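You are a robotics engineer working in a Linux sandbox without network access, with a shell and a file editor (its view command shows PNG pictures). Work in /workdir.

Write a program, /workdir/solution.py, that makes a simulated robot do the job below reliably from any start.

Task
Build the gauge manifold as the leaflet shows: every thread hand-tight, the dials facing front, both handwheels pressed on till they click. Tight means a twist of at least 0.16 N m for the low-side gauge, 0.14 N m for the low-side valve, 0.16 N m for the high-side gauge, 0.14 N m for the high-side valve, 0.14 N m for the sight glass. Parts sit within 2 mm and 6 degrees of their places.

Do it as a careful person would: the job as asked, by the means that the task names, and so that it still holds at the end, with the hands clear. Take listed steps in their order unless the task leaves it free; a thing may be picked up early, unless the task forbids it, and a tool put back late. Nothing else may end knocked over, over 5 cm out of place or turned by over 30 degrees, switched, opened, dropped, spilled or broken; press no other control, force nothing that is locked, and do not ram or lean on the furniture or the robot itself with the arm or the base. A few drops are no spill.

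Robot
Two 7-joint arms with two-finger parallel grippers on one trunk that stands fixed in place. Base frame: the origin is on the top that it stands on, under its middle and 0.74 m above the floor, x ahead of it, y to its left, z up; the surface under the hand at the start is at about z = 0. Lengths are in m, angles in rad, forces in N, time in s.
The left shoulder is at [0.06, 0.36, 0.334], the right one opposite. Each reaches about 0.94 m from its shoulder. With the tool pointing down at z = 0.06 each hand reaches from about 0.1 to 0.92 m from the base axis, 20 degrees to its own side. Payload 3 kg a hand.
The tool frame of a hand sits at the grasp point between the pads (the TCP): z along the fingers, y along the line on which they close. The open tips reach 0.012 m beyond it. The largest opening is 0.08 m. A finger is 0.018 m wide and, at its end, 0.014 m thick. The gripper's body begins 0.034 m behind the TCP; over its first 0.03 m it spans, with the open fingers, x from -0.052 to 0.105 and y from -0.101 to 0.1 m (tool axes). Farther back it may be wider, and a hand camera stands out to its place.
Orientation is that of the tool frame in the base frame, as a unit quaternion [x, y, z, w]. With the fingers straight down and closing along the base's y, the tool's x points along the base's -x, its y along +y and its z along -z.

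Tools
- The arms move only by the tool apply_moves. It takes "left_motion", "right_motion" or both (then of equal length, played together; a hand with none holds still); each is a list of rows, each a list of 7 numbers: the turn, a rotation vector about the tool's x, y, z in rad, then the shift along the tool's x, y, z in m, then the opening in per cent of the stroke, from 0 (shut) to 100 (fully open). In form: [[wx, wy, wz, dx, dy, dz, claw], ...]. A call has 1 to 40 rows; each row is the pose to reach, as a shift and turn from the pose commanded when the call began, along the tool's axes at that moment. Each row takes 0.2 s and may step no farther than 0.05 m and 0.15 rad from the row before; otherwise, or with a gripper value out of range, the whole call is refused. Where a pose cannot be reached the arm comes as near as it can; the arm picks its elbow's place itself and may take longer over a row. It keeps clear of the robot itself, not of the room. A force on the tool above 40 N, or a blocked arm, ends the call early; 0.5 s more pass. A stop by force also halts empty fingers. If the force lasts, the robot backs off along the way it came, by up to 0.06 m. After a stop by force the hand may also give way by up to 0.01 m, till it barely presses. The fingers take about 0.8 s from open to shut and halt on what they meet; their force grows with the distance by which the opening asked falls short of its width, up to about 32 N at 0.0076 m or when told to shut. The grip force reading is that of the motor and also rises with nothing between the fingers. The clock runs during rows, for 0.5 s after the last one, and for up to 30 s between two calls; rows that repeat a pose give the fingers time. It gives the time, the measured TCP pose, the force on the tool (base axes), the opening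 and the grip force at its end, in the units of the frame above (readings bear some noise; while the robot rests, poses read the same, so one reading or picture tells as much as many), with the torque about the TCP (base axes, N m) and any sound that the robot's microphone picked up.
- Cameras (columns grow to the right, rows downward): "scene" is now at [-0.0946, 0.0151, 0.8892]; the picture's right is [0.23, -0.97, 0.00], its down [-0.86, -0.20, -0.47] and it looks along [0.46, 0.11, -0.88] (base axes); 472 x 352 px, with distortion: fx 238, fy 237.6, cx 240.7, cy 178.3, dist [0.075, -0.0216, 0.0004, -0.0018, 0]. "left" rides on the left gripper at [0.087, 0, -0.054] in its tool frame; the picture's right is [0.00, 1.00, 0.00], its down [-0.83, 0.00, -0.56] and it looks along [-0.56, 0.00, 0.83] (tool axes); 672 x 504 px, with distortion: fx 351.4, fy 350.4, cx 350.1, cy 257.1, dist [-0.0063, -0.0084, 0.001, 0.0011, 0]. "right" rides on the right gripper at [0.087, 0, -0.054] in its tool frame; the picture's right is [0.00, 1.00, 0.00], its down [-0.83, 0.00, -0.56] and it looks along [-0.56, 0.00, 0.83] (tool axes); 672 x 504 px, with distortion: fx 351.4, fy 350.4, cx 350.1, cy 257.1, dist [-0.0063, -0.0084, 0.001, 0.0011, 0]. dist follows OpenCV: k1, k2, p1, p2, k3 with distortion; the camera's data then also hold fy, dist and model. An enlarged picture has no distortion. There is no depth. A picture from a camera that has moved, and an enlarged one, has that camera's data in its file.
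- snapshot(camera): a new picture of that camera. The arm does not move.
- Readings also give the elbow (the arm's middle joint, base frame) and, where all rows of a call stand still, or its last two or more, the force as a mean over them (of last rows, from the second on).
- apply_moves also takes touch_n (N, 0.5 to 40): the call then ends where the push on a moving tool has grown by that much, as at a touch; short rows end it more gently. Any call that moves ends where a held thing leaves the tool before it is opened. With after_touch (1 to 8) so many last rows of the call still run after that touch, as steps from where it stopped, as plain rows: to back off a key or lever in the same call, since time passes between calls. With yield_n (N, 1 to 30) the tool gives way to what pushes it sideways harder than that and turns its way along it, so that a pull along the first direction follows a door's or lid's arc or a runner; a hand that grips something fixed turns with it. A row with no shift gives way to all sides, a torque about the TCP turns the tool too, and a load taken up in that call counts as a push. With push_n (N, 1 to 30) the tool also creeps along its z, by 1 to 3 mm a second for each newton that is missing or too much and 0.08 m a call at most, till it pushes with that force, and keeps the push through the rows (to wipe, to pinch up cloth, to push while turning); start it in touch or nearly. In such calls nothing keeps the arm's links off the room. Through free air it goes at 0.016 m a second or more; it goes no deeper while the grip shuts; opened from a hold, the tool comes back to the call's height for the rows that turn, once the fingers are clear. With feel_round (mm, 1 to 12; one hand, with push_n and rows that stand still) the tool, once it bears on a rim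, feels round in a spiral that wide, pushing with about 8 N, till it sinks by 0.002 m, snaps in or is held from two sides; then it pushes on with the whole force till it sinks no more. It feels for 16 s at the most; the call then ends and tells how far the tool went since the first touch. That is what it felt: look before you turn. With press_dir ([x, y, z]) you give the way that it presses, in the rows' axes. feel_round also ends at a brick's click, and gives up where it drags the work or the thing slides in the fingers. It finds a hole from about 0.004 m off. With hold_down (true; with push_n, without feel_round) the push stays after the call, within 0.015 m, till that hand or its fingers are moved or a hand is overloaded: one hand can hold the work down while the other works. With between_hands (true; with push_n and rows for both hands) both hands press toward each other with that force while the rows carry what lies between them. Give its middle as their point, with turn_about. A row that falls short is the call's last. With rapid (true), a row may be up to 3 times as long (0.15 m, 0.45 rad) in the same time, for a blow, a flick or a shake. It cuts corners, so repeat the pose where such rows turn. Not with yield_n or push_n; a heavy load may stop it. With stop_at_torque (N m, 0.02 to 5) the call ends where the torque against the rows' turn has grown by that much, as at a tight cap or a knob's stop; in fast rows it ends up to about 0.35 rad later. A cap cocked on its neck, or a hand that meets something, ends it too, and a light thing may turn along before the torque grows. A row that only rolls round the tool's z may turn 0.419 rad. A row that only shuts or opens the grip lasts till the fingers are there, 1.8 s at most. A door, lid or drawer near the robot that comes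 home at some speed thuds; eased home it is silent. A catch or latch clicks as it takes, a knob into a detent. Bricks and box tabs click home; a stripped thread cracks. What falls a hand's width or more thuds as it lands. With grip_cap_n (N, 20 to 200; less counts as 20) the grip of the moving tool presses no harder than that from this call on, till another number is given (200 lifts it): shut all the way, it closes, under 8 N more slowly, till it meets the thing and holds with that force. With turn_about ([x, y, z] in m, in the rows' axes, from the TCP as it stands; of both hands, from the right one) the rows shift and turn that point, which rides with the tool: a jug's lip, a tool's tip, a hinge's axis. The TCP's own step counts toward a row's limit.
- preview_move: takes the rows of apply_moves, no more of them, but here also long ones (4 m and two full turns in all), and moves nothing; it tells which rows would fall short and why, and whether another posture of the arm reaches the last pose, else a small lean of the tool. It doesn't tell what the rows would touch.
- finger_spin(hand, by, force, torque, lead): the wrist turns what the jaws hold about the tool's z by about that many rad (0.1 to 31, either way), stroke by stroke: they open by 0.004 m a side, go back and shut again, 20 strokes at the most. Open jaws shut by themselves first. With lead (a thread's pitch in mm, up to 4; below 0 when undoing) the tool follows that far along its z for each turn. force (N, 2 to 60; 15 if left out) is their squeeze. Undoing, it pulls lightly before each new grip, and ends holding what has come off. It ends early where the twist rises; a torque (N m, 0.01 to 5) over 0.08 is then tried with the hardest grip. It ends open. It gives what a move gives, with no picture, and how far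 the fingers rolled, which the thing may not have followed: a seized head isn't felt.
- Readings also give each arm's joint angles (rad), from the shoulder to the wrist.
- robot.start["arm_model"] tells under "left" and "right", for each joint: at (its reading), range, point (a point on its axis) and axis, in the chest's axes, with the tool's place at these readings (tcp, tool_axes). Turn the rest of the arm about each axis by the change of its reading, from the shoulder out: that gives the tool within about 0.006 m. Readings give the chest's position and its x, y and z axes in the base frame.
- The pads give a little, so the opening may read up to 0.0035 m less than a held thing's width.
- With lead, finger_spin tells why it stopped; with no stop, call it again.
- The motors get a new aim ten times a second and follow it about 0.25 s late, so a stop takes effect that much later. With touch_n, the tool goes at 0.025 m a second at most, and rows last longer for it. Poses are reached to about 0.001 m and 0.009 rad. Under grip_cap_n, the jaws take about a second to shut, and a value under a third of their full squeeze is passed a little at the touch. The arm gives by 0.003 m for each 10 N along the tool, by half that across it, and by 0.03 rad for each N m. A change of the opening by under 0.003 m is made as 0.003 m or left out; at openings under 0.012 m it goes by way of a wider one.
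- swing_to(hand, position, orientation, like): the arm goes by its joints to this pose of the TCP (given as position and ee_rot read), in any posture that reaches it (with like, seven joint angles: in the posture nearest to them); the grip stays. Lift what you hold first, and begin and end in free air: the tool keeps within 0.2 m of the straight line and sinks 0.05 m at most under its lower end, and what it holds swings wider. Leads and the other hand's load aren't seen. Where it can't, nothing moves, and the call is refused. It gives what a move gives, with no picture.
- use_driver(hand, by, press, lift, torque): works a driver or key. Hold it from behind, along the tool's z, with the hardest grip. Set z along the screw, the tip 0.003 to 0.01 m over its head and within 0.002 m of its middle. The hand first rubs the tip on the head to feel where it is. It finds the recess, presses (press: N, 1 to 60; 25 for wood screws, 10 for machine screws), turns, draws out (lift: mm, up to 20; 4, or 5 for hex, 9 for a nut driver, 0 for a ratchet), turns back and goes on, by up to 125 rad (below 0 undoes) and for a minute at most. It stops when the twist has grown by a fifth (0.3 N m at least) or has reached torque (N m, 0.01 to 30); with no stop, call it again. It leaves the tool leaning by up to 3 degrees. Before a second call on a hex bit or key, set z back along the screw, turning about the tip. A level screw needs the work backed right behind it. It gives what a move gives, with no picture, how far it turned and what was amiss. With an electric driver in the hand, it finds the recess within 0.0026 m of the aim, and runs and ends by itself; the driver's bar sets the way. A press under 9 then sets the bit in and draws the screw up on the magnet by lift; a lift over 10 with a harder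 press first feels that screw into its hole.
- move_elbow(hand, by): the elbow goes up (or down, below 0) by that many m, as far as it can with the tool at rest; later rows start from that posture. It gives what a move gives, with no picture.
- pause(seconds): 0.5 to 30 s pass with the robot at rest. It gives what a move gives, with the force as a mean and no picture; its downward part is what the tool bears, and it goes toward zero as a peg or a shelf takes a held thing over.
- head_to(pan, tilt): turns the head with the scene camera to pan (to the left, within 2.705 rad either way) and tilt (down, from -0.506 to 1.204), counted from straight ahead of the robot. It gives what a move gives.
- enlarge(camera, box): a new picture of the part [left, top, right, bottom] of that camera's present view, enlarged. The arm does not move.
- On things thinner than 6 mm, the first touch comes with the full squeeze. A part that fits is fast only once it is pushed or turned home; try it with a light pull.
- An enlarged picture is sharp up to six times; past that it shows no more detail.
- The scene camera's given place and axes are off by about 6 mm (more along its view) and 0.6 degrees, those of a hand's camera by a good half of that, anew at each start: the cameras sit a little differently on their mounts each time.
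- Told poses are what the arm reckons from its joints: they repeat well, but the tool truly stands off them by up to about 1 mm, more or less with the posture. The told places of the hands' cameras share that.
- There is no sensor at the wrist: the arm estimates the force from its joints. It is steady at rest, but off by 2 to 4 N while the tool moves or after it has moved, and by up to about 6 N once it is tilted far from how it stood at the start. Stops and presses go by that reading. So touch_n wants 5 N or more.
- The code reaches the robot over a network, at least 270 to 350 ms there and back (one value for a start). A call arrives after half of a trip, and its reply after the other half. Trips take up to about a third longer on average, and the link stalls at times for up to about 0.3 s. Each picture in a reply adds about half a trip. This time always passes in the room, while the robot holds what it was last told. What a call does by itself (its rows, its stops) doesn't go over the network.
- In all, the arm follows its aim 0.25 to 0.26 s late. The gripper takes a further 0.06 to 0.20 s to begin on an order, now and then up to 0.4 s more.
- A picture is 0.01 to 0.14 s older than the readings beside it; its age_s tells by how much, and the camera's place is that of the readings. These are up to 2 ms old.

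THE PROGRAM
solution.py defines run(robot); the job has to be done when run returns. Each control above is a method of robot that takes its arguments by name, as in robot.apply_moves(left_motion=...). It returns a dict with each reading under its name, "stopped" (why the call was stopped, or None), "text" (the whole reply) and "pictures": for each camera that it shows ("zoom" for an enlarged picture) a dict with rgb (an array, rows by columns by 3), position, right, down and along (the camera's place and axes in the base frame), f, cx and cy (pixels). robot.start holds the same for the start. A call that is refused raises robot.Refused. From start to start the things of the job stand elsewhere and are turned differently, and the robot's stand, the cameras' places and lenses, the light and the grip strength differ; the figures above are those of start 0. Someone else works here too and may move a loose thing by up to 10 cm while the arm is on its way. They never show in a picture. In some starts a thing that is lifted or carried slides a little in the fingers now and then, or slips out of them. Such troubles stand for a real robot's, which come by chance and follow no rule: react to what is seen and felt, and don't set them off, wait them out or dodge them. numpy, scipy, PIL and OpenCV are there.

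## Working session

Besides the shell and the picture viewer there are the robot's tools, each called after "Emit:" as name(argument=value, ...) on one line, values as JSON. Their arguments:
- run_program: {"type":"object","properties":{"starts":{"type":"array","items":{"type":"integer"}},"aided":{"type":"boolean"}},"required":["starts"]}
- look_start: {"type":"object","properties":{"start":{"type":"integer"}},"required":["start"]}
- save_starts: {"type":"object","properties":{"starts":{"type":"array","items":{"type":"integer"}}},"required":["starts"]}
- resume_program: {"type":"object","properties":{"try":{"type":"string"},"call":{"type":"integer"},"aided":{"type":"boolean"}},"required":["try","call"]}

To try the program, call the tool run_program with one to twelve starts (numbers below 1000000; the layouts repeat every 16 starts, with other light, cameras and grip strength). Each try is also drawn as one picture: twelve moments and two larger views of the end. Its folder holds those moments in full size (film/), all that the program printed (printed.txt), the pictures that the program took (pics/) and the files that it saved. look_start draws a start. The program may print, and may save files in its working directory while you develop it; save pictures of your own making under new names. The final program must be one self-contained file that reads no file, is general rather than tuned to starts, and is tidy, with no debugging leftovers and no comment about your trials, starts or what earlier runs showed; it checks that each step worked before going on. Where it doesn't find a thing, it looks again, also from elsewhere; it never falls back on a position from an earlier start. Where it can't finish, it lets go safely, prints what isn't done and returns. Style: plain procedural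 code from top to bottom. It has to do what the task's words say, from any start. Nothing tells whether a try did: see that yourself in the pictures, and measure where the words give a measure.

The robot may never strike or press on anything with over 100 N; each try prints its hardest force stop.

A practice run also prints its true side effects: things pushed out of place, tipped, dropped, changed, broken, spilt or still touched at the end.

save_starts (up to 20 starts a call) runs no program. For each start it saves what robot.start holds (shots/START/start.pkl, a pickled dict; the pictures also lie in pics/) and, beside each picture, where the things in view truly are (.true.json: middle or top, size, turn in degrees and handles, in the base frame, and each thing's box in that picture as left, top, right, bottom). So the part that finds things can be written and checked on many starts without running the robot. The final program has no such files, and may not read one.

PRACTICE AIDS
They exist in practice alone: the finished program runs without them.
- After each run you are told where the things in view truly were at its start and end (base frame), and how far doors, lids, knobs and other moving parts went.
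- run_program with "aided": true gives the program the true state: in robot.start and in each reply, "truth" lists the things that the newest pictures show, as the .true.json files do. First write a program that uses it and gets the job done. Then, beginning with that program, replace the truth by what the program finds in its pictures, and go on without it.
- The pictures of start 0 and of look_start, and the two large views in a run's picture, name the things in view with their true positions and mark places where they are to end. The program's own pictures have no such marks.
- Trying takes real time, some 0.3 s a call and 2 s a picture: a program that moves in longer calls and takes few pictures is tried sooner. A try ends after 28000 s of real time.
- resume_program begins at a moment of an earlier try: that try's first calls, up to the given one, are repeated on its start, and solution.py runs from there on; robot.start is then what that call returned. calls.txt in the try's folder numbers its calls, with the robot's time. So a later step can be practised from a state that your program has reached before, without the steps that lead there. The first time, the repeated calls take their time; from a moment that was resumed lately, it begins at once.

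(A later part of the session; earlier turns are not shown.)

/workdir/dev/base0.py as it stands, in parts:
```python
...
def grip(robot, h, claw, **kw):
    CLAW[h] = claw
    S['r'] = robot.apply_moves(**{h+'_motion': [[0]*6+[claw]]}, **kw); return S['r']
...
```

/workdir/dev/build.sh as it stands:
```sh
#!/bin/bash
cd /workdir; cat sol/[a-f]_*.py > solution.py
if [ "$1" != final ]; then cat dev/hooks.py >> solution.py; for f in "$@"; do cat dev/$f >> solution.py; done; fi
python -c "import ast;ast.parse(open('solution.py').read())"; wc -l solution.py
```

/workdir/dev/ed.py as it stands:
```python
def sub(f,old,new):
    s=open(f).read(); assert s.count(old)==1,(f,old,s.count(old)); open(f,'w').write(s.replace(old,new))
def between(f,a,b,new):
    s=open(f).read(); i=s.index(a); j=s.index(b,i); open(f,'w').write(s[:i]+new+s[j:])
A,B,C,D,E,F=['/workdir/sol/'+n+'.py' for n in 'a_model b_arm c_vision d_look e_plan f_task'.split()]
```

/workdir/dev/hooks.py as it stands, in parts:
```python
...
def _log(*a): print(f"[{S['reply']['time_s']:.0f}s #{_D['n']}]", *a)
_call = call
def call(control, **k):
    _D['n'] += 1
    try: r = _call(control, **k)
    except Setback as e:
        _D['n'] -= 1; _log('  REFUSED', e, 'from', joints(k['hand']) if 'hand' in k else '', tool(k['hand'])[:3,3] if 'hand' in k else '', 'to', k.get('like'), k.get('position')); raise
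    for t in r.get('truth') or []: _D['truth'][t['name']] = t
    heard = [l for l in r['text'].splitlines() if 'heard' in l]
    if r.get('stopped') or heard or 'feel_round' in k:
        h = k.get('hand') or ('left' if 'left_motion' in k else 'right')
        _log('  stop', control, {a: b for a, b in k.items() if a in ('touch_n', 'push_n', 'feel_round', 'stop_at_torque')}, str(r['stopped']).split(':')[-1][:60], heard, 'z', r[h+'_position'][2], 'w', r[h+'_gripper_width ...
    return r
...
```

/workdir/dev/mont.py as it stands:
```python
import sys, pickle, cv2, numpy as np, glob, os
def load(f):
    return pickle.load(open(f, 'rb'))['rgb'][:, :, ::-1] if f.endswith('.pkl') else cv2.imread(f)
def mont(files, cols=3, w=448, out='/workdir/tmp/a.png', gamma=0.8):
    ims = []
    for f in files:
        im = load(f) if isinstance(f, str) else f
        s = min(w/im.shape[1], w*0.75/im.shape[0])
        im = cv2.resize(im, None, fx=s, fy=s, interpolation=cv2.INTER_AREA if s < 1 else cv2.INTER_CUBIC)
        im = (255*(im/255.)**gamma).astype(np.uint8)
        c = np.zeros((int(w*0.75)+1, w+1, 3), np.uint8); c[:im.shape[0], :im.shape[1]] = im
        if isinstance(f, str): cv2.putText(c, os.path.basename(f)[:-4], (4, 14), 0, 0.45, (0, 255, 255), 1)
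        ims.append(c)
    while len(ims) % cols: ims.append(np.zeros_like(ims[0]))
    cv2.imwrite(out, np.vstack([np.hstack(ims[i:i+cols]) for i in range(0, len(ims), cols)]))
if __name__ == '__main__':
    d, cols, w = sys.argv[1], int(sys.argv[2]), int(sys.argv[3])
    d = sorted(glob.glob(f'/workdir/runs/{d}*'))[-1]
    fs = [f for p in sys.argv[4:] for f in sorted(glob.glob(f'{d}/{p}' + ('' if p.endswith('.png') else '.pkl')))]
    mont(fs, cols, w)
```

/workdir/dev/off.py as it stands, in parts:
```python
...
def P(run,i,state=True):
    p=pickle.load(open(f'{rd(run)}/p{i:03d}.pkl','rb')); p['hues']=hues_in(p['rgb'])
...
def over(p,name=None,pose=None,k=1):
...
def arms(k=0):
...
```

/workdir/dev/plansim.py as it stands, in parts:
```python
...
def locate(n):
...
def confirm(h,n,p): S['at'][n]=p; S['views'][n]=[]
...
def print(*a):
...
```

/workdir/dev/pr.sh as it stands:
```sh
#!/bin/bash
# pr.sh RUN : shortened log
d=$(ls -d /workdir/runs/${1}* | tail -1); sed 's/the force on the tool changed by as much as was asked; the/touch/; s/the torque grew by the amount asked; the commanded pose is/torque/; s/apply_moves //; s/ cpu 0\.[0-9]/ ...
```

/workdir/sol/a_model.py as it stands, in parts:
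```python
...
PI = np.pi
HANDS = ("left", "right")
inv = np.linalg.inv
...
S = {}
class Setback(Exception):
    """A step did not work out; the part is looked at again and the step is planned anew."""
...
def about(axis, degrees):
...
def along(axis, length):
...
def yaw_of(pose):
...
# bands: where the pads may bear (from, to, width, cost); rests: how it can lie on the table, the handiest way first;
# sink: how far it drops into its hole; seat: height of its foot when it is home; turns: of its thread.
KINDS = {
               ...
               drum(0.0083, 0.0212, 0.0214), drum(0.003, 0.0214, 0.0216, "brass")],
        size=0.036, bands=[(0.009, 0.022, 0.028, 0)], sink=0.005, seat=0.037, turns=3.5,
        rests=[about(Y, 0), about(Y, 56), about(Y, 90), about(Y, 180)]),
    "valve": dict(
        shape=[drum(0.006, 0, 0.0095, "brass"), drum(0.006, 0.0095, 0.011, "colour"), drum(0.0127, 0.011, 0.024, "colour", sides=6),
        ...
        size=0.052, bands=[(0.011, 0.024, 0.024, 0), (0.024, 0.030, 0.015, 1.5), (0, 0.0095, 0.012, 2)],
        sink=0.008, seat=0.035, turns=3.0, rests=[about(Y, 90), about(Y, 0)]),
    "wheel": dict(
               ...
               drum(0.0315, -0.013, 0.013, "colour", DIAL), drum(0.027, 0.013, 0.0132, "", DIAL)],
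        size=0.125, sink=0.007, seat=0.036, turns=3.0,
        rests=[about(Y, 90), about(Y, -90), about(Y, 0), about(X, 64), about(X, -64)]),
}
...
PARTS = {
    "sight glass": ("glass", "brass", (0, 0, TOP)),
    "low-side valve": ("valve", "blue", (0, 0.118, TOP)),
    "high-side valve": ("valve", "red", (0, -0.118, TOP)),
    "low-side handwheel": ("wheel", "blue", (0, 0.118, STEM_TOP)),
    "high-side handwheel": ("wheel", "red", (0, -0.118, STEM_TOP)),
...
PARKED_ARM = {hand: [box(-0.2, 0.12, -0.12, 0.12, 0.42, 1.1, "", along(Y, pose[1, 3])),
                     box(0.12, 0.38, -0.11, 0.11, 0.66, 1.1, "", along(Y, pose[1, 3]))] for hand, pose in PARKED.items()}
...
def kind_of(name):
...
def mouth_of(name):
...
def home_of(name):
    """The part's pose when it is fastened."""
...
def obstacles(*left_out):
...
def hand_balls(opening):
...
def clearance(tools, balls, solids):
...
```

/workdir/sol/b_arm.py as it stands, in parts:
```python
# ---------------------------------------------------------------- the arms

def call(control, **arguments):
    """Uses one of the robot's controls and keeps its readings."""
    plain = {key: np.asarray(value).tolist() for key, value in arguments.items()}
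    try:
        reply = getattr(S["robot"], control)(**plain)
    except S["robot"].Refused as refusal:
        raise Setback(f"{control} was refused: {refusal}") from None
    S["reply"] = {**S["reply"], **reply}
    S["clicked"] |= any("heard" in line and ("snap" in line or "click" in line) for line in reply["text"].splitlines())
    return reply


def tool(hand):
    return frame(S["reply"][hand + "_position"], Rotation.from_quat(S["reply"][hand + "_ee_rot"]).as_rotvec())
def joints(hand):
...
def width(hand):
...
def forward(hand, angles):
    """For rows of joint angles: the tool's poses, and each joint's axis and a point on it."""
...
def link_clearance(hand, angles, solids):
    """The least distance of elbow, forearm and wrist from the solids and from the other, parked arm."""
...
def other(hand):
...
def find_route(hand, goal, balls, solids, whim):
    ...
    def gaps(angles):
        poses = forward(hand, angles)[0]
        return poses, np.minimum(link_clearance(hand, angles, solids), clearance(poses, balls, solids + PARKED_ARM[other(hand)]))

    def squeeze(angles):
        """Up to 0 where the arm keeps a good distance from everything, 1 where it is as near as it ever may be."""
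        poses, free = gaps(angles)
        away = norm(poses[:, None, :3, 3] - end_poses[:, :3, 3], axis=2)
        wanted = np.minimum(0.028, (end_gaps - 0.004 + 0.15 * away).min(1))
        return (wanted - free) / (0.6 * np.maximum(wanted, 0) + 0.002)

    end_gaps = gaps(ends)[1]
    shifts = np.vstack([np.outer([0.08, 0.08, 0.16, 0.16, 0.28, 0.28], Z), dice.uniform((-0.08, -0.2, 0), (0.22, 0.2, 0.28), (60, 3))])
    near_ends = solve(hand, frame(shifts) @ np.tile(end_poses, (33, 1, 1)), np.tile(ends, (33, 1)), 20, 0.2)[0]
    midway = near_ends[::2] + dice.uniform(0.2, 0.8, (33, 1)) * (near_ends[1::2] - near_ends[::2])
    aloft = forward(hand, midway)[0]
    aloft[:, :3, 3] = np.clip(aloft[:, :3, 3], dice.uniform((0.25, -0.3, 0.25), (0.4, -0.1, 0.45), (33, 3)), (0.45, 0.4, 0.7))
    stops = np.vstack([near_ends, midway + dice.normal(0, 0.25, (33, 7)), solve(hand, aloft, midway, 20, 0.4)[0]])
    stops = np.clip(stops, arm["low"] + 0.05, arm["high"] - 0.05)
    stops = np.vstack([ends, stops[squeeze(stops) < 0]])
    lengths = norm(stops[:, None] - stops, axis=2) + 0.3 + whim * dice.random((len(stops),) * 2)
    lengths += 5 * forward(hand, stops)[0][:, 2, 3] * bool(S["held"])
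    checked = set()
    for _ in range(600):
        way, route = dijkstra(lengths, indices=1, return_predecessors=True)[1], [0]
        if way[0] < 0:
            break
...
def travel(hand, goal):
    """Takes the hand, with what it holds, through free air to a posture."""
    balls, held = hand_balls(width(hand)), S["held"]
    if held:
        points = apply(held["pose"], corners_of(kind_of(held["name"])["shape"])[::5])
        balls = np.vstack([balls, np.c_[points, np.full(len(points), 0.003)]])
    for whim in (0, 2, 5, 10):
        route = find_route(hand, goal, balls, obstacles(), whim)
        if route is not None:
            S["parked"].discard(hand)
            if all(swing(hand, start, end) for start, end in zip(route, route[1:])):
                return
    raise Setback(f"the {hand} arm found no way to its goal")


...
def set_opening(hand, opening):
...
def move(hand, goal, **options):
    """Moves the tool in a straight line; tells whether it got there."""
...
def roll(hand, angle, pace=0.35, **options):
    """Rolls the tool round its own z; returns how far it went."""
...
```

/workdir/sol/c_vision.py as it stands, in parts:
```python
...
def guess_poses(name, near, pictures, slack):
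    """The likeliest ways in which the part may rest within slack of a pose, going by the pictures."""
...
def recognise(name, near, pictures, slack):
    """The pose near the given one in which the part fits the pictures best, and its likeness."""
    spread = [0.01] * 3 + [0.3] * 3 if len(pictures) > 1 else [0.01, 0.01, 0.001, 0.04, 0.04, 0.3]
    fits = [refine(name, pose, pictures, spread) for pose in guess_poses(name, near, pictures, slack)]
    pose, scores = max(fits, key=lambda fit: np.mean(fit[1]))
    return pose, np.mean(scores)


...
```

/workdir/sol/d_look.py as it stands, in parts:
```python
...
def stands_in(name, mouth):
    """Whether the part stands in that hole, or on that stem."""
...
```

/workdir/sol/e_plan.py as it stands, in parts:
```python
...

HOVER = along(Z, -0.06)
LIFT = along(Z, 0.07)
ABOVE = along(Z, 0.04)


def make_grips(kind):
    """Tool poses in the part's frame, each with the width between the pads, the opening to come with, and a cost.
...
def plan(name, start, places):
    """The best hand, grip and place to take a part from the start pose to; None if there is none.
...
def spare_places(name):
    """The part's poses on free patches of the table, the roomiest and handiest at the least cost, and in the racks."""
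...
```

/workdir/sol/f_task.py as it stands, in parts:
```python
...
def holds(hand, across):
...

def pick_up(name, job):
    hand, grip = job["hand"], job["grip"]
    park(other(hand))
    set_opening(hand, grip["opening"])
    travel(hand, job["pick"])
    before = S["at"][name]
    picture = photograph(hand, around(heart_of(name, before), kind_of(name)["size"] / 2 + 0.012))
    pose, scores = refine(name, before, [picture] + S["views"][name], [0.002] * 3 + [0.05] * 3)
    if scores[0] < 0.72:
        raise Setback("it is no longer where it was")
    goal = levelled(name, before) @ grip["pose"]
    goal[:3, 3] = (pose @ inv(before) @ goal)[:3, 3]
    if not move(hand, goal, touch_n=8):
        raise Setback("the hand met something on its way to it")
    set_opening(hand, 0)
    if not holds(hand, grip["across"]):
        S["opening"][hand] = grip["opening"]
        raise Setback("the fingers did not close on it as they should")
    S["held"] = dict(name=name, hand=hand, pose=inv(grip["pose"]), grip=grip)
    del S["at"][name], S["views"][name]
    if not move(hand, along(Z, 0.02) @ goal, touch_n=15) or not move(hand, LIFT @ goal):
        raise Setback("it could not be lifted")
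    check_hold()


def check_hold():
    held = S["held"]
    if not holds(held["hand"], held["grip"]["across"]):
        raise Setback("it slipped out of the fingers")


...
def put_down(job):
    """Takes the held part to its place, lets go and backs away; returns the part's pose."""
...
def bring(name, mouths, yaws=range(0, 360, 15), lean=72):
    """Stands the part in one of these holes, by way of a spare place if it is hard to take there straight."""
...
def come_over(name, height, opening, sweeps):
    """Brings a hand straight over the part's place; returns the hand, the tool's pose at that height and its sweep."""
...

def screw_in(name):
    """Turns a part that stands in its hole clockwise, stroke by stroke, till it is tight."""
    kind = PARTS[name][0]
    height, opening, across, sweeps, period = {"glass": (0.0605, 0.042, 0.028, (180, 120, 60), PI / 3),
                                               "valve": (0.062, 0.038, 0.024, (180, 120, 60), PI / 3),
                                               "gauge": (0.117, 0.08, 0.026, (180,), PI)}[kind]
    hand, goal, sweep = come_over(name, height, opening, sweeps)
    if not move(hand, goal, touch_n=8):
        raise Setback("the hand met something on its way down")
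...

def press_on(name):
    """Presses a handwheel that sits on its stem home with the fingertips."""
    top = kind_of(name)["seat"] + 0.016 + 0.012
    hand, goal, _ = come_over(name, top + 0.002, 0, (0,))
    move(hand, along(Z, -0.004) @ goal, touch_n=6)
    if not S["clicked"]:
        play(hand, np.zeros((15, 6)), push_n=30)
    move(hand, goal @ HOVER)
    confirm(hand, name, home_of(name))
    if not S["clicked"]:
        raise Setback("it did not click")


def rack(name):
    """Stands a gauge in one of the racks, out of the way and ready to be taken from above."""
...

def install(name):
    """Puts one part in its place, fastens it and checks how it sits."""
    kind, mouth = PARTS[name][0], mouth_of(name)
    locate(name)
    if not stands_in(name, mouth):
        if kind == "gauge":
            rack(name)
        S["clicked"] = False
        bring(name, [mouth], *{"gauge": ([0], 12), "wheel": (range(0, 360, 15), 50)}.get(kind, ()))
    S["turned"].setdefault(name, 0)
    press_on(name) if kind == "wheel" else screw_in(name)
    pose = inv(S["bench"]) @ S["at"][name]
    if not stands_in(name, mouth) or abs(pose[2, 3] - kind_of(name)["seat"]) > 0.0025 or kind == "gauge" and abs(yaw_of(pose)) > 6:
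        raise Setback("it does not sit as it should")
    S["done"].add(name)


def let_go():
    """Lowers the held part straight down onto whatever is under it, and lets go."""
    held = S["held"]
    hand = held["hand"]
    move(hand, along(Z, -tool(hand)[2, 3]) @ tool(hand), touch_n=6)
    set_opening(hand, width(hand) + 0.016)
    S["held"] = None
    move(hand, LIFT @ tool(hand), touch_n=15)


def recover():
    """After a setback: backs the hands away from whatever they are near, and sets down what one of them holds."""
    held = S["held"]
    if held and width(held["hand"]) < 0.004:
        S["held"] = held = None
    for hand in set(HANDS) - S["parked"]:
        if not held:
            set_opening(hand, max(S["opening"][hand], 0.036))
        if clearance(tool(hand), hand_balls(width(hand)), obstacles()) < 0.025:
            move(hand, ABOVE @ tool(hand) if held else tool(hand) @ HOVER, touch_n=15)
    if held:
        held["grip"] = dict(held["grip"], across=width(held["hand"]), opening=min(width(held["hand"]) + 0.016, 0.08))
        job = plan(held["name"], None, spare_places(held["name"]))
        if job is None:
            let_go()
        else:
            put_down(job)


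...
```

Emit:
run_program(starts=[9], aided=true)

```text
start 9: the program ran to its end; ended at 285 s after 177 calls; force stops 10, the hardest at 83 N; side effects: none; picture: runs/024_start9/film.png
truly, at the start (base frame, m): sight glass middle [0.352, -0.032, 0.011], turned -21.0 degrees; low-side valve middle [0.248, 0.323, 0.011], turned -179.0 degrees; high-side valve middle [0.075, -0.145, 0.011], turned 64.0 degrees; low-side handwheel middle [0.118, 0.15, 0.008], turned -75.0 degrees; high-side handwheel middle [0.104, 0.0, 0.008], turned -108.0 degrees; low-side gauge middle [0.306, 0.232, 0.046], turned 105.0 degrees; high-side gauge middle [0.31, -0.125, 0.052], turned -90.0 degrees; leaflet middle [0.527, 0.066, 0.133], turned -90.0 degrees; hose chart middle [0.539, -0.55, 0.133], turned -90.0 degrees; blue coupling middle [0.252, -0.362, 0.008], turned -173.0 degrees
truly, at the end (base frame, m): sight glass middle [0.352, -0.032, 0.011], turned -21.0 degrees; low-side valve middle [0.248, 0.323, 0.011], turned -179.0 degrees; high-side valve middle [0.075, -0.145, 0.011], turned 64.0 degrees; low-side handwheel middle [0.118, 0.15, 0.008], turned -75.0 degrees; high-side handwheel middle [0.104, 0.0, 0.008], turned -108.0 degrees; low-side gauge middle [0.255, 0.122, 0.082], turned -58.0 degrees; high-side gauge middle [0.31, -0.125, 0.052], turned -90.0 degrees
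auge right cost 3.4 lean 10/10 across 0.026 open 0.042 gc 0.0 goal [0.3098 0.265  0.01  ] cpu 0.1
[268s #168]   stop swing_to {}  the force on the tool passed its limit at 48 N (the reading [] z 0.1063 w 0.026 F [0.2, 0.0, 1.2]
low-side gauge - the right arm's swing fell short: stopped (right hand): the force on the tool passed its limit at 48 N (the readings are from after the stop); the commanded pose is now the measured one
[268s #168] plan low-side gauge right cost 1.5 lean 10/10 across 0.026 open 0.042 gc 0.0 goal [0.3098 0.265  0.01  ] cpu 0.1
[269s #169]   stop swing_to {}  the force on the tool passed its limit at 52 N (the reading [] z 0.1063 w 0.026 F [-2.4, -0.6, 1.0]
low-side gauge - the right arm's swing fell short: stopped (right hand): the force on the tool passed its limit at 52 N (the readings are from after the stop); the commanded pose is now the measured one
[269s #169] plan low-side gauge right cost 0.4 lean 10/10 across 0.026 open 0.042 gc 0.0 goal [0.3098 0.265  0.01  ] cpu 0.1
[271s #170]   stop swing_to {}  the force on the tool passed its limit at 48 N (the reading [] z 0.1062 w 0.026 F [2.0, 0.0, 2.3]
- the right arm's swing fell short: stopped (right hand): the force on the tool passed its limit at 48 N (the readings are from after the stop); the commanded pose is now the measured one
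[271s #170] plan low-side gauge right cost 0.9 lean 10/10 across 0.026 open 0.042 gc 0.0 goal [0.3098 0.265  0.01  ] cpu 0.1
[273s #171]   stop swing_to {}  the force on the tool passed its limit at 46 N (the reading [] z 0.1062 w 0.026 F [-1.9, -1.5, 1.6]
- the right arm's swing fell short: stopped (right hand): the force on the tool passed its limit at 46 N (the readings are from after the stop); the commanded pose is now the measured one
[273s #171] plan low-side gauge right cost 1.2 lean 10/10 across 0.026 open 0.042 gc 0.0 goal [0.3098 0.265  0.01  ] cpu 0.1
[274s #172]   stop swing_to {}  the force on the tool passed its limit at 63 N (the reading [] z 0.1063 w 0.026 F [-3.5, -8.7, 10.7]
- the right arm's swing fell short: stopped (right hand): the force on the tool passed its limit at 63 N (the readings are from after the stop); the commanded pose is now the measured one
[275s #173]   stop apply_moves {'touch_n': 6}  the force on the tool changed by as much as was asked; the  [] z 0.1063 w 0.026 F [0.6, -0.6, 2.8]
Not done: sight glass, low-side valve, high-side valve, low-side handwheel, high-side handwheel, low-side gauge, high-side gauge
```

```bash
cd /workdir; dev/pr.sh 024_start9 200 | grep -v ' plan ' | sed -n '20,90p'
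```

```text
[92s #43] glance low gauge p13 0.95 at [0.3089 0.2641 0.0963] tilt 1 ERR [-0.1  0.1 -0.7] ttilt 1 tyaw -135.0 yaw -45 moved [-0.9 -1.   0.9]
[96s #46] glance low gauge p14 0.97 at [0.3098 0.2651 0.0529] tilt 0 ERR [-0.2  0.1 -1.1] ttilt 1 tyaw -135.0 yaw -45 moved [-0.2 -0.3 -0.5]
[96s #46] lower_into True depth 0.0091 off [-0.1 -0.3]
[99s #49] glance low gauge p15 0.98 at [0.3099 0.2649 0.0532] tilt 1 ERR [-0.1  0.9  1.2] ttilt 0 tyaw -136.0 yaw -47 moved [ 0.1 -0.1 -1.8]
[111s #56] pick_up low gauge p16 scores [0.98 0.98] w 0.026
[115s #59] glance low gauge p17 0.97 at [0.2546 0.1221 0.1248] tilt 1 ERR [-0.4  0.1 -0.2] ttilt 1 tyaw -90.0 yaw -0 moved [ 0.   0.2 -1.1]
[119s #61]   stop {'touch_n': 6}  touch  z 0.1206 w 0.026 F [0.0, 0.6, 2.2]
[119s #62] glance low gauge p18 0.81 at [0.2551 0.1226 0.0846] tilt 1 ERR [ 0.1  0.6 -0.4] ttilt 0 tyaw -90.0 yaw -0 moved [ 0.   0.  -0.4]
[119s #62] lower_into True depth 0.0074 off [0.2 0. ]
[123s #65] glance low gauge p19 0.00 at [0.2548 0.122  0.085 ] tilt 0 ERR [-0.2  0.   0. ] ttilt 0 tyaw -90.0 yaw -0 moved [0. 0. 0.]
[132s #70] look_closely low gauge True p21 scores [0.99 0.98] at [0.2547 0.1215 0.0837] tilt 1 ERR [-0.3 -0.5 -1.3] ttilt 0 tyaw -90.0 yaw 1 cpu 1.0
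[132s #70] plan_over low gauge right sweep 180
[142s #76] flats 59.879842704252425 tyaw -90.0
[145s #78] closed 0 tyaw -90.0 tool yaw 90.8 [-0.14, 0.14, 0.26]
[148s #80] rolled tyaw 91.0 tool yaw -89.2 [0.09, 0.87, 0.14]
[155s #84] closed 1 tyaw 91.0 tool yaw 91.1 [-0.15, 0.2, 0.23]
[158s #86] rolled tyaw -89.0 tool yaw -89.2 [0.04, 0.49, 0.28]
[165s #90] closed 2 tyaw -89.0 tool yaw 90.9 [0.16, 0.12, 0.37]
[168s #92] rolled tyaw 92.0 tool yaw -87.9 [0.23, 0.48, 0.27]
[175s #96] closed 3 tyaw 90.0 tool yaw 90.2 [0.05, 0.14, 0.13]
[179s #98] rolled tyaw -89.0 tool yaw -88.8 [0.05, 0.36, 0.03]
[186s #102] closed 4 tyaw -90.0 tool yaw 89.8 [0.19, 0.04, 0.21]
[189s #104] rolled tyaw 91.0 tool yaw -88.9 [0.11, 0.6, 0.22]
[196s #108] closed 5 tyaw 89.0 tool yaw 89.5 [-0.03, -0.07, 0.1]
[199s #111] step tyaw -45.0 tool yaw -44.7 [-0.08, 0.22, 0.23] 0.026
[201s #113] step tyaw -49.0 tool yaw -48.7 [-0.13, 0.29, 0.3] 0.026
[203s #115] step tyaw -53.0 tool yaw -52.6 [-0.08, -0.04, 0.36] 0.026
[204s #117] step tyaw -57.0 tool yaw -57.0 [-0.02, 0.15, 0.36] 0.026
[206s #119] step tyaw -61.0 tool yaw -60.8 [0.02, 0.06, 0.38] 0.026
[208s #121] step tyaw -65.0 tool yaw -64.8 [0.1, 0.14, 0.4] 0.026
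[209s #123] step tyaw -69.0 tool yaw -68.7 [0.0, 0.15, 0.34] 0.026
[211s #125] step tyaw -73.0 tool yaw -72.5 [-0.05, 0.02, 0.26] 0.026
[212s #127] step tyaw -77.0 tool yaw -76.6 [0.13, 0.03, 0.32] 0.026
[214s #129] step tyaw -81.0 tool yaw -80.5 [-0.05, -0.04, 0.53] 0.026
[216s #131] step tyaw -84.0 tool yaw -84.5 [0.22, 0.06, 0.45] 0.026
[217s #133] step tyaw -88.0 tool yaw -88.2 [0.18, 0.17, 0.5] 0.026
[219s #135] step tyaw -88.0 tool yaw -88.2 [0.19, 0.14, 0.49] 0.026
[220s #137] step tyaw -88.0 tool yaw -88.2 [0.19, 0.15, 0.5] 0.026
[222s #139] step tyaw -88.0 tool yaw -88.2 [0.2, 0.15, 0.5] 0.026
[224s #141] step tyaw -88.0 tool yaw -88.2 [0.21, 0.17, 0.49] 0.026
[225s #143] step tyaw -88.0 tool yaw -88.2 [0.2, 0.16, 0.48] 0.026
[227s #145] step tyaw -88.0 tool yaw -88.2 [0.22, 0.16, 0.47] 0.026
[229s #147] open -88.0
[231s #149] glance low gauge p22 0.67 at [0.2548 0.122  0.081 ] tilt 0 ERR [-0.2  0.  -1. ] ttilt 0 tyaw -88.0 yaw 0 moved [ 0. -0. -1.]
[233s #150]   stop swing_to {}  the force on the tool passed its limit at 83 N (the reading z 0.0966 w 0.0796 F [-0.8, 0.6, 0.6]
low gauge - the right arm's swing fell short: stopped (right hand): the force on the tool passed its limit at 83 N (the readings are from after the stop); the commanded pose is now the measured one
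[246s #157] look_closely low gauge True p24 scores [0.94 0.8 ] at [0.2546 0.1298 0.0812] tilt 27 ERR [-0.4  7.8 -0.8] ttilt 0 tyaw -88.0 yaw 2 cpu 1.0
[260s #163]   stop {'touch_n': 15}  touch  z 0.1068 w 0.026 F [-0.7, 1.5, 2.5]
low gauge - it could not be lifted
[262s #164]   stop swing_to {}  the force on the tool passed its limit at 48 N (the reading z 0.1068 w 0.026 F [-0.9, 0.4, 2.5]
low gauge - the right arm's swing fell short: stopped (right hand): the force on the tool passed its limit at 48 N (the readings are from after the stop); the commanded pose is now the measured one
[263s #165]   stop swing_to {}  the force on the tool passed its limit at 56 N (the reading z 0.1068 w 0.026 F [0.6, -0.3, 1.3]
low gauge - the right arm's swing fell short: stopped (right hand): the force on the tool passed its limit at 56 N (the readings are from after the stop); the commanded pose is now the measured one
[265s #166]   stop swing_to {}  the force on the tool passed its limit at 45 N (the reading z 0.1068 w 0.026 F [0.4, -0.6, 0.7]
low gauge - the right arm's swing fell short: stopped (right hand): the force on the tool passed its limit at 45 N (the readings are from after the stop); the commanded pose is now the measured one
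[266s #167]   stop swing_to {}  the force on the tool passed its limit at 65 N (the reading z 0.1064 w 0.026 F [1.4, 0.7, 0.6]
low gauge - the right arm's swing fell short: stopped (right hand): the force on the tool passed its limit at 65 N (the readings are from after the stop); the commanded pose is now the measured one
[268s #168]   stop swing_to {}  the force on the tool passed its limit at 48 N (the reading z 0.1063 w 0.026 F [0.2, 0.0, 1.2]
low gauge - the right arm's swing fell short: stopped (right hand): the force on the tool passed its limit at 48 N (the readings are from after the stop); the commanded pose is now the measured one
[269s #169]   stop swing_to {}  the force on the tool passed its limit at 52 N (the reading z 0.1063 w 0.026 F [-2.4, -0.6, 1.0]
low gauge - the right arm's swing fell short: stopped (right hand): the force on the tool passed its limit at 52 N (the readings are from after the stop); the commanded pose is now the measured one
[271s #170]   stop swing_to {}  the force on the tool passed its limit at 48 N (the reading z 0.1062 w 0.026 F [2.0, 0.0, 2.3]
- the right arm's swing fell short: stopped (right hand): the force on the tool passed its limit at 48 N (the readings are from after the stop); the commanded pose is now the measured one
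[273s #171]   stop swing_to {}  the force on the tool passed its limit at 46 N (the reading z 0.1062 w 0.026 F [-1.9, -1.5, 1.6]
- the right arm's swing fell short: stopped (right hand): the force on the tool passed its limit at 46 N (the readings are from after the stop); the commanded pose is now the measured one
[274s #172]   stop swing_to {}  the force on the tool passed its limit at 63 N (the reading z 0.1063 w 0.026 F [-3.5, -8.7, 10.7]
- the right arm's swing fell short: stopped (right hand): the force on the tool passed its limit at 63 N (the readings are from after the stop); the commanded pose is now the measured one
[275s #173]   stop {'touch_n': 6}  touch  z 0.1063 w 0.026 F [0.6, -0.6, 2.8]
Not done: sight glass, low valve, high-side valve, low-side handwheel, high-side handwheel, low-side gauge, high-side gauge
```

```bash
cd /workdir; sed -n '60,70p;144,152p' runs/024_start9/calls.txt; cat > tmp/t.py <<'E'
exec(open('/workdir/dev/off.py').read())
arms(9)
ims=[]
for i in (18,19,22):
    p=P('024',i); print(i,p['q']['right'],p['tools']['right'][:3,3],p['tools']['right'][:3,2], p['rgb'].shape)
    ims.append(cv2.resize(over(p),(500,375)))
print(S['arm']['right']['low'],S['arm']['right']['high'])
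cv2.imwrite('/workdir/tmp/a.png',np.hstack(ims))
E
python tmp/t.py; ls runs/024_start9
```

```text
60 117.6 s apply_moves
61 119.2 s apply_moves
62 119.6 s enlarge
63 121.1 s apply_moves
64 122.8 s apply_moves
65 123.1 s enlarge
66 126.3 s swing_to
67 128.4 s swing_to
68 128.8 s enlarge
69 132.2 s swing_to
70 132.5 s enlarge
144 226.8 s apply_moves
145 227.1 s snapshot
146 229.2 s apply_moves
147 229.5 s snapshot
148 230.8 s apply_moves
149 231.1 s enlarge
150 233.1 s swing_to
151 234.1 s apply_moves
152 237.4 s apply_moves
18 [ 0.091  0.569  1.054  2.292 -0.799  0.693 -2.981] [0.2551 0.1217 0.1206] [-0.0014  0.0212 -0.9998] (506, 672, 3)
19 [-0.098  0.464  1.279  2.309 -0.642  0.777 -3.079] [0.2545 0.1196 0.1811] [ 0.      0.0255 -0.9997] (506, 672, 3)
22 [ 2.421  0.768 -1.227  2.253  1.011  0.881  2.068] [0.254  0.1221 0.1245] [ 0. -0. -1.] (506, 672, 3)
[-2.8623 -1.7279 -2.8623  0.1047 -2.8623 -0.576  -3.6477] [2.8623 1.7279 2.8623 3.0369 2.8623 3.1241 2.0769]
calls.txt
film
film.png
p001.pkl
p002.pkl
p003.pkl
p004.pkl
p005.pkl
p006.pkl
p007.pkl
p008.pkl
p009.pkl
p010.pkl
p011.pkl
p012.pkl
p013.pkl
p014.pkl
p015.pkl
p016.pkl
p017.pkl
p018.pkl
p019.pkl
p020.pkl
p021.pkl
p022.pkl
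p023.pkl
p024.pkl
p025.pkl
pics
printed.txt
solution.py
```

View /workdir/tmp/a.png

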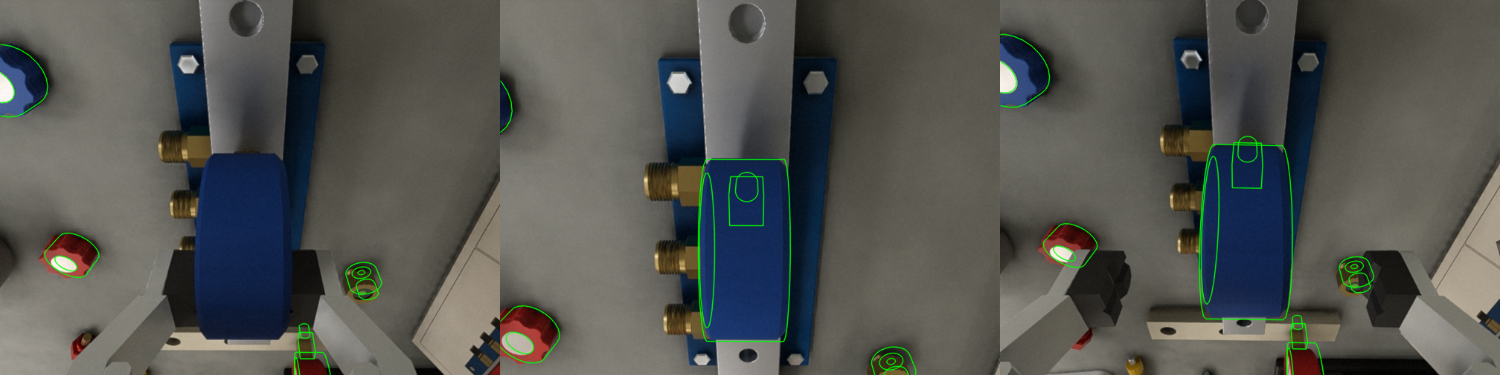

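```bash
cd /workdir; cat > tmp/e.py <<'E'
exec(open('/workdir/dev/ed.py').read())
H='/workdir/dev/hooks.py'
sub(H,'''    try: r = _call(control, **k)
''','''    q0 = joints(k['hand']) if control == 'swing_to' else None
    try: r = _call(control, **k)
''')
sub(H,'''    heard = [l''','''    if q0 is not None and (r.get('stopped') or np.abs(joints(k['hand']) - k['like']).max() > 0.12):
        _log('  SWING off', k['hand'], q0.round(2), 'like', np.round(k['like'], 2), 'got', joints(k['hand']).round(2))
    heard = [l''')
E
python tmp/e.py
cat >> dev/x2.py <<'E'
def persist(step, *names, tries=8):
    try: step(*names)
    except Setback as e: print(e); raise SystemExit
    return True
E
dev/build.sh x2.py
```

```text
1550 solution.py
```

Emit:
run_program(starts=[9], aided=true)

```text
start 9: the program ran to its end; ended at 250 s after 151 calls; force stops 1, the hardest at 103 N; side effects: mf low gauge is still touched; picture: runs/025_start9/film.png
truly, at the start (base frame, m): sight glass middle [0.352, -0.032, 0.011], turned -21.0 degrees; low-side valve middle [0.248, 0.323, 0.011], turned -179.0 degrees; high-side valve middle [0.075, -0.145, 0.011], turned 64.0 degrees; low-side handwheel middle [0.118, 0.15, 0.008], turned -75.0 degrees; high-side handwheel middle [0.104, 0.0, 0.008], turned -108.0 degrees; low-side gauge middle [0.306, 0.232, 0.046], turned 105.0 degrees; high-side gauge middle [0.31, -0.125, 0.052], turned -90.0 degrees; leaflet middle [0.527, 0.066, 0.133], turned -90.0 degrees; hose chart middle [0.539, -0.55, 0.133], turned -90.0 degrees; blue coupling middle [0.252, -0.362, 0.008], turned -173.0 degrees
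truly, at the end (base frame, m): sight glass middle [0.352, -0.032, 0.011], turned -21.0 degrees; low-side valve middle [0.248, 0.323, 0.011], turned -179.0 degrees; high-side valve middle [0.075, -0.145, 0.011], turned 64.0 degrees; low-side handwheel middle [0.118, 0.15, 0.008], turned -75.0 degrees; high-side handwheel middle [0.104, 0.0, 0.008], turned -108.0 degrees; low-side gauge middle [0.255, 0.122, 0.082], turned -88.0 degrees; high-side gauge middle [0.31, -0.125, 0.052], turned -90.0 degrees; leaflet middle [0.527, 0.066, 0.133], turned -90.0 degrees; yellow coupling middle [0.117, -0.232, 0.008], turned -173.0 degrees; green coupling middle [0.207, -0.277, 0.008], turned -173.0 degrees
 tool yaw -88.9 [-0.32, 0.35, 0.34]
[173s #85] closed 1 tyaw 91.0 tool yaw 91.1 [0.07, -0.08, 0.19]
[176s #87] rolled tyaw -89.0 tool yaw -89.4 [0.55, -0.04, 0.15]
[183s #91] closed 2 tyaw -89.0 tool yaw 91.5 [-0.04, 0.18, 0.12]
[186s #93] rolled tyaw 91.0 tool yaw -89.1 [0.45, 0.38, 0.02]
[192s #97] closed 3 tyaw 91.0 tool yaw 90.8 [0.17, -0.02, 0.31]
[196s #99] rolled tyaw -88.0 tool yaw -88.1 [0.29, 0.12, 0.08]
[202s #103] closed 4 tyaw -90.0 tool yaw 90.5 [0.16, 0.26, 0.18]
[205s #105] rolled tyaw 93.0 tool yaw -87.0 [0.29, 0.16, 0.19]
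[212s #109] closed 5 tyaw 90.0 tool yaw 90.2 [-0.08, 0.07, 0.14]
[216s #112] step tyaw -44.0 tool yaw -43.7 [0.42, 0.06, 0.19] 0.026
[218s #114] step tyaw -48.0 tool yaw -47.5 [0.04, -0.04, 0.22] 0.026
[219s #116] step tyaw -52.0 tool yaw -51.7 [0.01, 0.16, 0.07] 0.026
[221s #118] step tyaw -56.0 tool yaw -55.5 [-0.02, -0.03, 0.04] 0.026
[223s #120] step tyaw -60.0 tool yaw -59.7 [0.0, 0.14, 0.13] 0.026
[224s #122] step tyaw -64.0 tool yaw -63.8 [0.1, -0.01, 0.25] 0.026
[226s #124] step tyaw -68.0 tool yaw -67.6 [0.19, 0.14, 0.36] 0.026
[228s #126] step tyaw -72.0 tool yaw -71.7 [0.04, 0.1, 0.45] 0.026
[229s #128] step tyaw -76.0 tool yaw -75.6 [0.12, 0.15, 0.35] 0.026
[231s #130] step tyaw -79.0 tool yaw -79.4 [0.21, 0.13, 0.34] 0.026
[232s #132] step tyaw -83.0 tool yaw -83.4 [0.29, 0.2, 0.27] 0.026
[234s #134] step tyaw -87.0 tool yaw -87.4 [0.04, 0.36, 0.42] 0.026
[236s #136] step tyaw -88.0 tool yaw -88.4 [0.07, 0.2, 0.42] 0.026
[237s #138] step tyaw -88.0 tool yaw -88.4 [0.09, 0.21, 0.42] 0.026
[239s #140] step tyaw -88.0 tool yaw -88.4 [0.09, 0.21, 0.43] 0.026
[240s #142] step tyaw -88.0 tool yaw -88.4 [0.11, 0.23, 0.41] 0.026
[242s #144] step tyaw -88.0 tool yaw -88.4 [0.13, 0.19, 0.42] 0.026
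[244s #146] step tyaw -88.0 tool yaw -88.4 [0.12, 0.2, 0.45] 0.026
[246s #148] open -88.0
[248s #150] glance low-side gauge p22 0.74 at [0.2548 0.122  0.0813] tilt 0 ERR [-0.2  0.  -0.7] ttilt 0 tyaw -88.0 yaw -0 moved [ 0.  -0.  -0.7] cpu 0.1
[250s #151]   SWING off right [ 2.4   0.76 -1.21  2.25  1.    0.88  2.08] like [ 1.84  0.39 -0.6   2.3   0.5   0.82  1.68] got [ 2.29  0.68 -1.08  2.26  0.9   0.86  1.97]
[250s #151]   stop swing_to {}  the force on the tool passed its limit at 103 N (the readin [] z 0.0958 w 0.0796 F [-0.9, 0.7, 3.8]
the right arm's swing fell short: stopped (right hand): the force on the tool passed its limit at 103 N (the readings are from after the stop); the commanded pose is now the measured one
```

```bash
cd /workdir; cat > tmp/t.py <<'E'
exec(open('/workdir/dev/off.py').read())
arms(9); p=P('025',22)
a=p['q']['right']; b=np.array([ 1.84,0.39,-0.6,2.3,0.5,0.82,1.68]); ang=np.linspace(a,b,15); ps=forward('right',ang)[0]
print(p['tools']['right'][:3,3], list(S['at']))
print(np.c_[ps[:,:3,3],ps[:,:3,2],clearance(ps,hand_balls(.08),obstacles()),link_clearance('right',ang,obstacles())])
E
python tmp/t.py
```

```text
[0.2556 0.1223 0.1221] ['high-side gauge', 'low-side handwheel', 'high-side handwheel', 'low-side valve', 'sight glass', 'low-side gauge']
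[[ 0.2554  0.1224  0.122  -0.0043 -0.0051 -1.      0.0254 -0.0336]
 [ 0.2536  0.1154  0.1122 -0.0274 -0.0325 -0.9991  0.0146 -0.0262]
 [ 0.2511  0.1092  0.1036 -0.0499 -0.0573 -0.9971  0.0052 -0.0177]
 [ 0.2481  0.1037  0.0962 -0.0716 -0.0794 -0.9943 -0.0026 -0.0086]
 [ 0.2446  0.0989  0.0901 -0.0922 -0.099  -0.9908 -0.0086  0.0007]
 [ 0.2407  0.0948  0.0852 -0.1115 -0.1162 -0.987  -0.0131  0.0102]
 [ 0.2366  0.0916  0.0815 -0.1293 -0.1309 -0.9829 -0.0162  0.0198]
 [ 0.2323  0.089   0.0789 -0.1456 -0.1432 -0.9789 -0.0181  0.0292]
 [ 0.228   0.0872  0.0775 -0.1601 -0.1533 -0.9751 -0.0204  0.0386]
 [ 0.2237  0.0861  0.0772 -0.1727 -0.1613 -0.9717 -0.0247  0.0405]
 [ 0.2195  0.0856  0.0779 -0.1834 -0.1671 -0.9687 -0.0197  0.0407]
 [ 0.2155  0.0857  0.0797 -0.1921 -0.1708 -0.9664 -0.0227  0.0421]
 [ 0.2118  0.0864  0.0825 -0.1987 -0.1726 -0.9647 -0.0219  0.0445]
 [ 0.2083  0.0875  0.0862 -0.2032 -0.1725 -0.9638 -0.0233  0.0481]
 [ 0.2052  0.0891  0.0908 -0.2055 -0.1705 -0.9637 -0.0209  0.0527]]
```

```bash
cd /workdir; cat > tmp/e.py <<'E'
exec(open('/workdir/dev/ed.py').read())
sub(B,'''    return reply


def tool(''','''    if S["held"] and "left the tool" in str(reply.get("stopped")):
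        S["held"] = None
        raise Setback("it slipped out of the fingers")
    return reply


def tool(''')
sub(B,'np.minimum(link_clearance(hand, angles, solids), clearance(poses, balls, solids + PARKED_ARM[other(hand)]))','np.c_[link_clearance(hand, angles, solids), clearance(poses, balls, solids + PARKED_ARM[other(hand)])]')
sub(B,'''        wanted = np.minimum(0.028, (end_gaps - 0.004 + 0.15 * away).min(1))
        return (wanted - free) / (0.6 * np.maximum(wanted, 0) + 0.002)
''','''        wanted = np.minimum(0.028, (end_gaps - 0.002 + 0.15 * away[..., None]).min(1))
        return ((wanted - free) / (0.6 * np.maximum(wanted, 0) + 0.001)).max(1)
''')
sub(B,'stops = np.clip(stops, arm["low"] + 0.05, arm["high"] - 0.05)','stops = np.clip(stops, arm["low"] + 0.1, arm["high"] - 0.1)')
sub(B,'''    for whim in (0, 2, 5, 10):
''','''    for way_out in (LIFT @ tool(hand),) if held else (tool(hand) @ HOVER, LIFT @ tool(hand) @ HOVER):
        if clearance(tool(hand), balls, obstacles()) < 0.012:
            move(hand, way_out, touch_n=12)
    if clearance(tool(hand), balls, obstacles()) < 0.003:
        raise Setback(f"the {hand} hand is hemmed in")
    for whim in (0, 2, 5, 10):
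''')
sub(E,'''HOVER = along(Z, -0.06)
LIFT = along(Z, 0.07)
ABOVE = along(Z, 0.04)


''','')
sub(B,'''the arms

''','''the arms

HOVER = along(Z, -0.06)
LIFT = along(Z, 0.07)
ABOVE = along(Z, 0.04)


''')
sub(C,'for pose in guess_poses(name, near, pictures, slack)]','for pose in guess_poses(name, near, pictures, slack) + [near]]')
between(F,'    set_opening(hand, 0)\n    if not holds(hand, grip["across"])','def check_hold','''    grasp(hand, grip["across"])
    if not move(hand, along(Z, 0.02) @ goal, touch_n=15):
        raise Setback("it could not be lifted")
    S["held"] = dict(name=name, hand=hand, pose=inv(grip["pose"]), grip=grip)
    del S["at"][name], S["views"][name]
    move(hand, LIFT @ goal)
    check_hold()


''')
sub(F,'''def pick_up(''','''def grasp(hand, across):
    set_opening(hand, 0)
    if not holds(hand, across):
        raise Setback("the fingers did not close on it as they should")


def pick_up(''')
between(F,'def screw_in(','def press_on(','''def straddle(name):
    """Lowers an open hand round the head of a part in its hole; returns the hand, its sweep and the roll that suits the head."""
    height, opening, _, sweeps, _ = kind_of(name)["head"]
    hand, goal, sweep = come_over(name, height, opening, sweeps)
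    if not move(hand, goal, touch_n=8):
        raise Setback("the hand met something on its way down")
    move(hand, goal)
    return hand, sweep, 0 if PARTS[name][0] == "glass" else np.radians(yaw_of(inv(goal) @ S["at"][name] @ about(Y, 180)) + 90)


def screw_in(name):
    """Turns a part that stands in its hole clockwise, stroke by stroke, till it is tight."""
    _, opening, across, _, period = kind_of(name)["head"]
    is_gauge, full = PARTS[name][0] == "gauge", 2 * PI * kind_of(name)["turns"]
    short, last, torque = (0.15, 0.3, 0.3) if is_gauge else (1.5, PI / 3, 0.22)
    hand, sweep, flats = straddle(name)
    at, tight = 0, False
    for _ in range(45):
        at += roll(hand, (flats + 0.15) % period - 0.15 - at)
        grasp(hand, across)
        left, start = full - S["turned"][name], at
        if left > 1.25 * short:
            at += roll(hand, min(sweep - at, left - short), stop_at_torque=0.5)
        if left - (at - start) < 1.25 * short and at + last < sweep + 0.16 or "torque" in str(S["reply"]["stopped"]):
            before = tool(hand)
            tight = "torque asked" in str(call("finger_spin", hand=hand, by=last, force=25, torque=torque, lead=1)["stopped"])
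            at += np.radians(yaw_of(inv(before) @ tool(hand)))
        S["turned"][name] += at - start
        flats = at
        set_opening(hand, opening)
        if tight:
            break
    yaw = (yaw_of(inv(home_of(name)) @ tool(hand) @ about(Y, 180)) + 180) % 180 - 90
    move(hand, tool(hand) @ HOVER)
    confirm(hand, name, home_of(name) @ about(Z, yaw))
    if not tight:
        raise Setback("it did not get tight")


def unscrew(name):
    """Turns a gauge back till it is well off its thread."""
    hand, _, at = straddle(name)
    _, opening, across, _, period = kind_of(name)["head"]
    at = roll(hand, at % period)
    for _ in range(8):
        grasp(hand, across)
        at += roll(hand, -at)
        set_opening(hand, opening)
        at += roll(hand, period - at)
    move(hand, tool(hand) @ HOVER)
    S["turned"][name] = 0


''')
sub(A,'''# sink: how far it drops into its hole; seat: height of its foot when it is home; turns: of its thread.''',
'''# sink: how far it drops into its hole; seat: height of its foot when it is home; turns: of its thread;
# head: how it is turned (height of the tool, opening, width, the sweeps of a stroke in degrees, angle between its flats).''')
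sub(A,'''seat=0.037, turns=3.5,
''','''seat=0.037, turns=3.5,
        head=(0.0605, 0.042, 0.028, (180, 120, 60), PI / 3),
''')
sub(A,'''turns=3.0, rests=[about(Y, 90), about(Y, 0)]),''','''turns=3.0, head=(0.062, 0.038, 0.024, (180, 120, 60), PI / 3),
        rests=[about(Y, 90), about(Y, 0)]),''')
sub(A,'''seat=0.036, turns=3.0,
''','''seat=0.036, turns=3.0, head=(0.117, 0.08, 0.026, (195,), PI),
''')
between(F,'def install(','def let_go(','''def askew(name):
    """By how many degrees a gauge's dial misses the front."""
    return abs(yaw_of(inv(S["bench"]) @ S["at"][name])) if PARTS[name][0] == "gauge" else 0


def install(name):
    """Puts one part in its place, fastens it and checks how it sits."""
    kind, mouth = PARTS[name][0], mouth_of(name)
    locate(name)
    if not stands_in(name, mouth) or askew(name) > 4 and not S["turned"].get(name):
        if kind == "gauge":
            rack(name)
        S["clicked"] = False
        bring(name, [mouth], *{"gauge": ([0], 12), "wheel": (range(0, 360, 15), 50)}.get(kind, ()))
        if askew(name) > 4:
            raise Setback("its dial turned away from the front")
    S["turned"].setdefault(name, 0)
    press_on(name) if kind == "wheel" else screw_in(name)
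    if askew(name) > 5:
        unscrew(name)
        raise Setback("its dial did not end facing front")
    if not stands_in(name, mouth) or abs(S["at"][name][2, 3] - kind_of(name)["seat"]) > 0.0025:
        raise Setback("it does not sit as it should")
    S["done"].add(name)


''')
between(F,'def recover(','def persist(','''def recover():
    """After a setback: sets down what a hand carries, or else lets go and backs away from whatever is near."""
    held = S["held"]
    if held and width(held["hand"]) > 0.009:
        held["grip"] = dict(held["grip"], across=width(held["hand"]), opening=min(width(held["hand"]) + 0.016, 0.08))
        job = plan(held["name"], None, spare_places(held["name"]))
        let_go() if job is None else put_down(job)
    S["held"] = None
    for hand in set(HANDS) - S["parked"]:
        if not S["opening"][hand]:
            set_opening(hand, width(hand) + 0.015)
        if clearance(tool(hand), hand_balls(width(hand)), obstacles()) < 0.03:
            move(hand, tool(hand) @ HOVER, touch_n=15)


''')
E
python tmp/e.py
cat > dev/x2.py <<'E'


def free_early(n): pass
_inst = install
def install(n):
    if 'gauge' in n: _inst(n)
_call2 = call
def call(control, **k):
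    r = _call2(control, **k)
    if control == 'finger_spin': _log(r['text'][-300:].replace('\n', ' | '), 'tool yaw', round(yaw_of(tool(k['hand']) @ about(Y, 180)), 1))
    return r
E
dev/build.sh x2.py
```

```text
1554 solution.py
```

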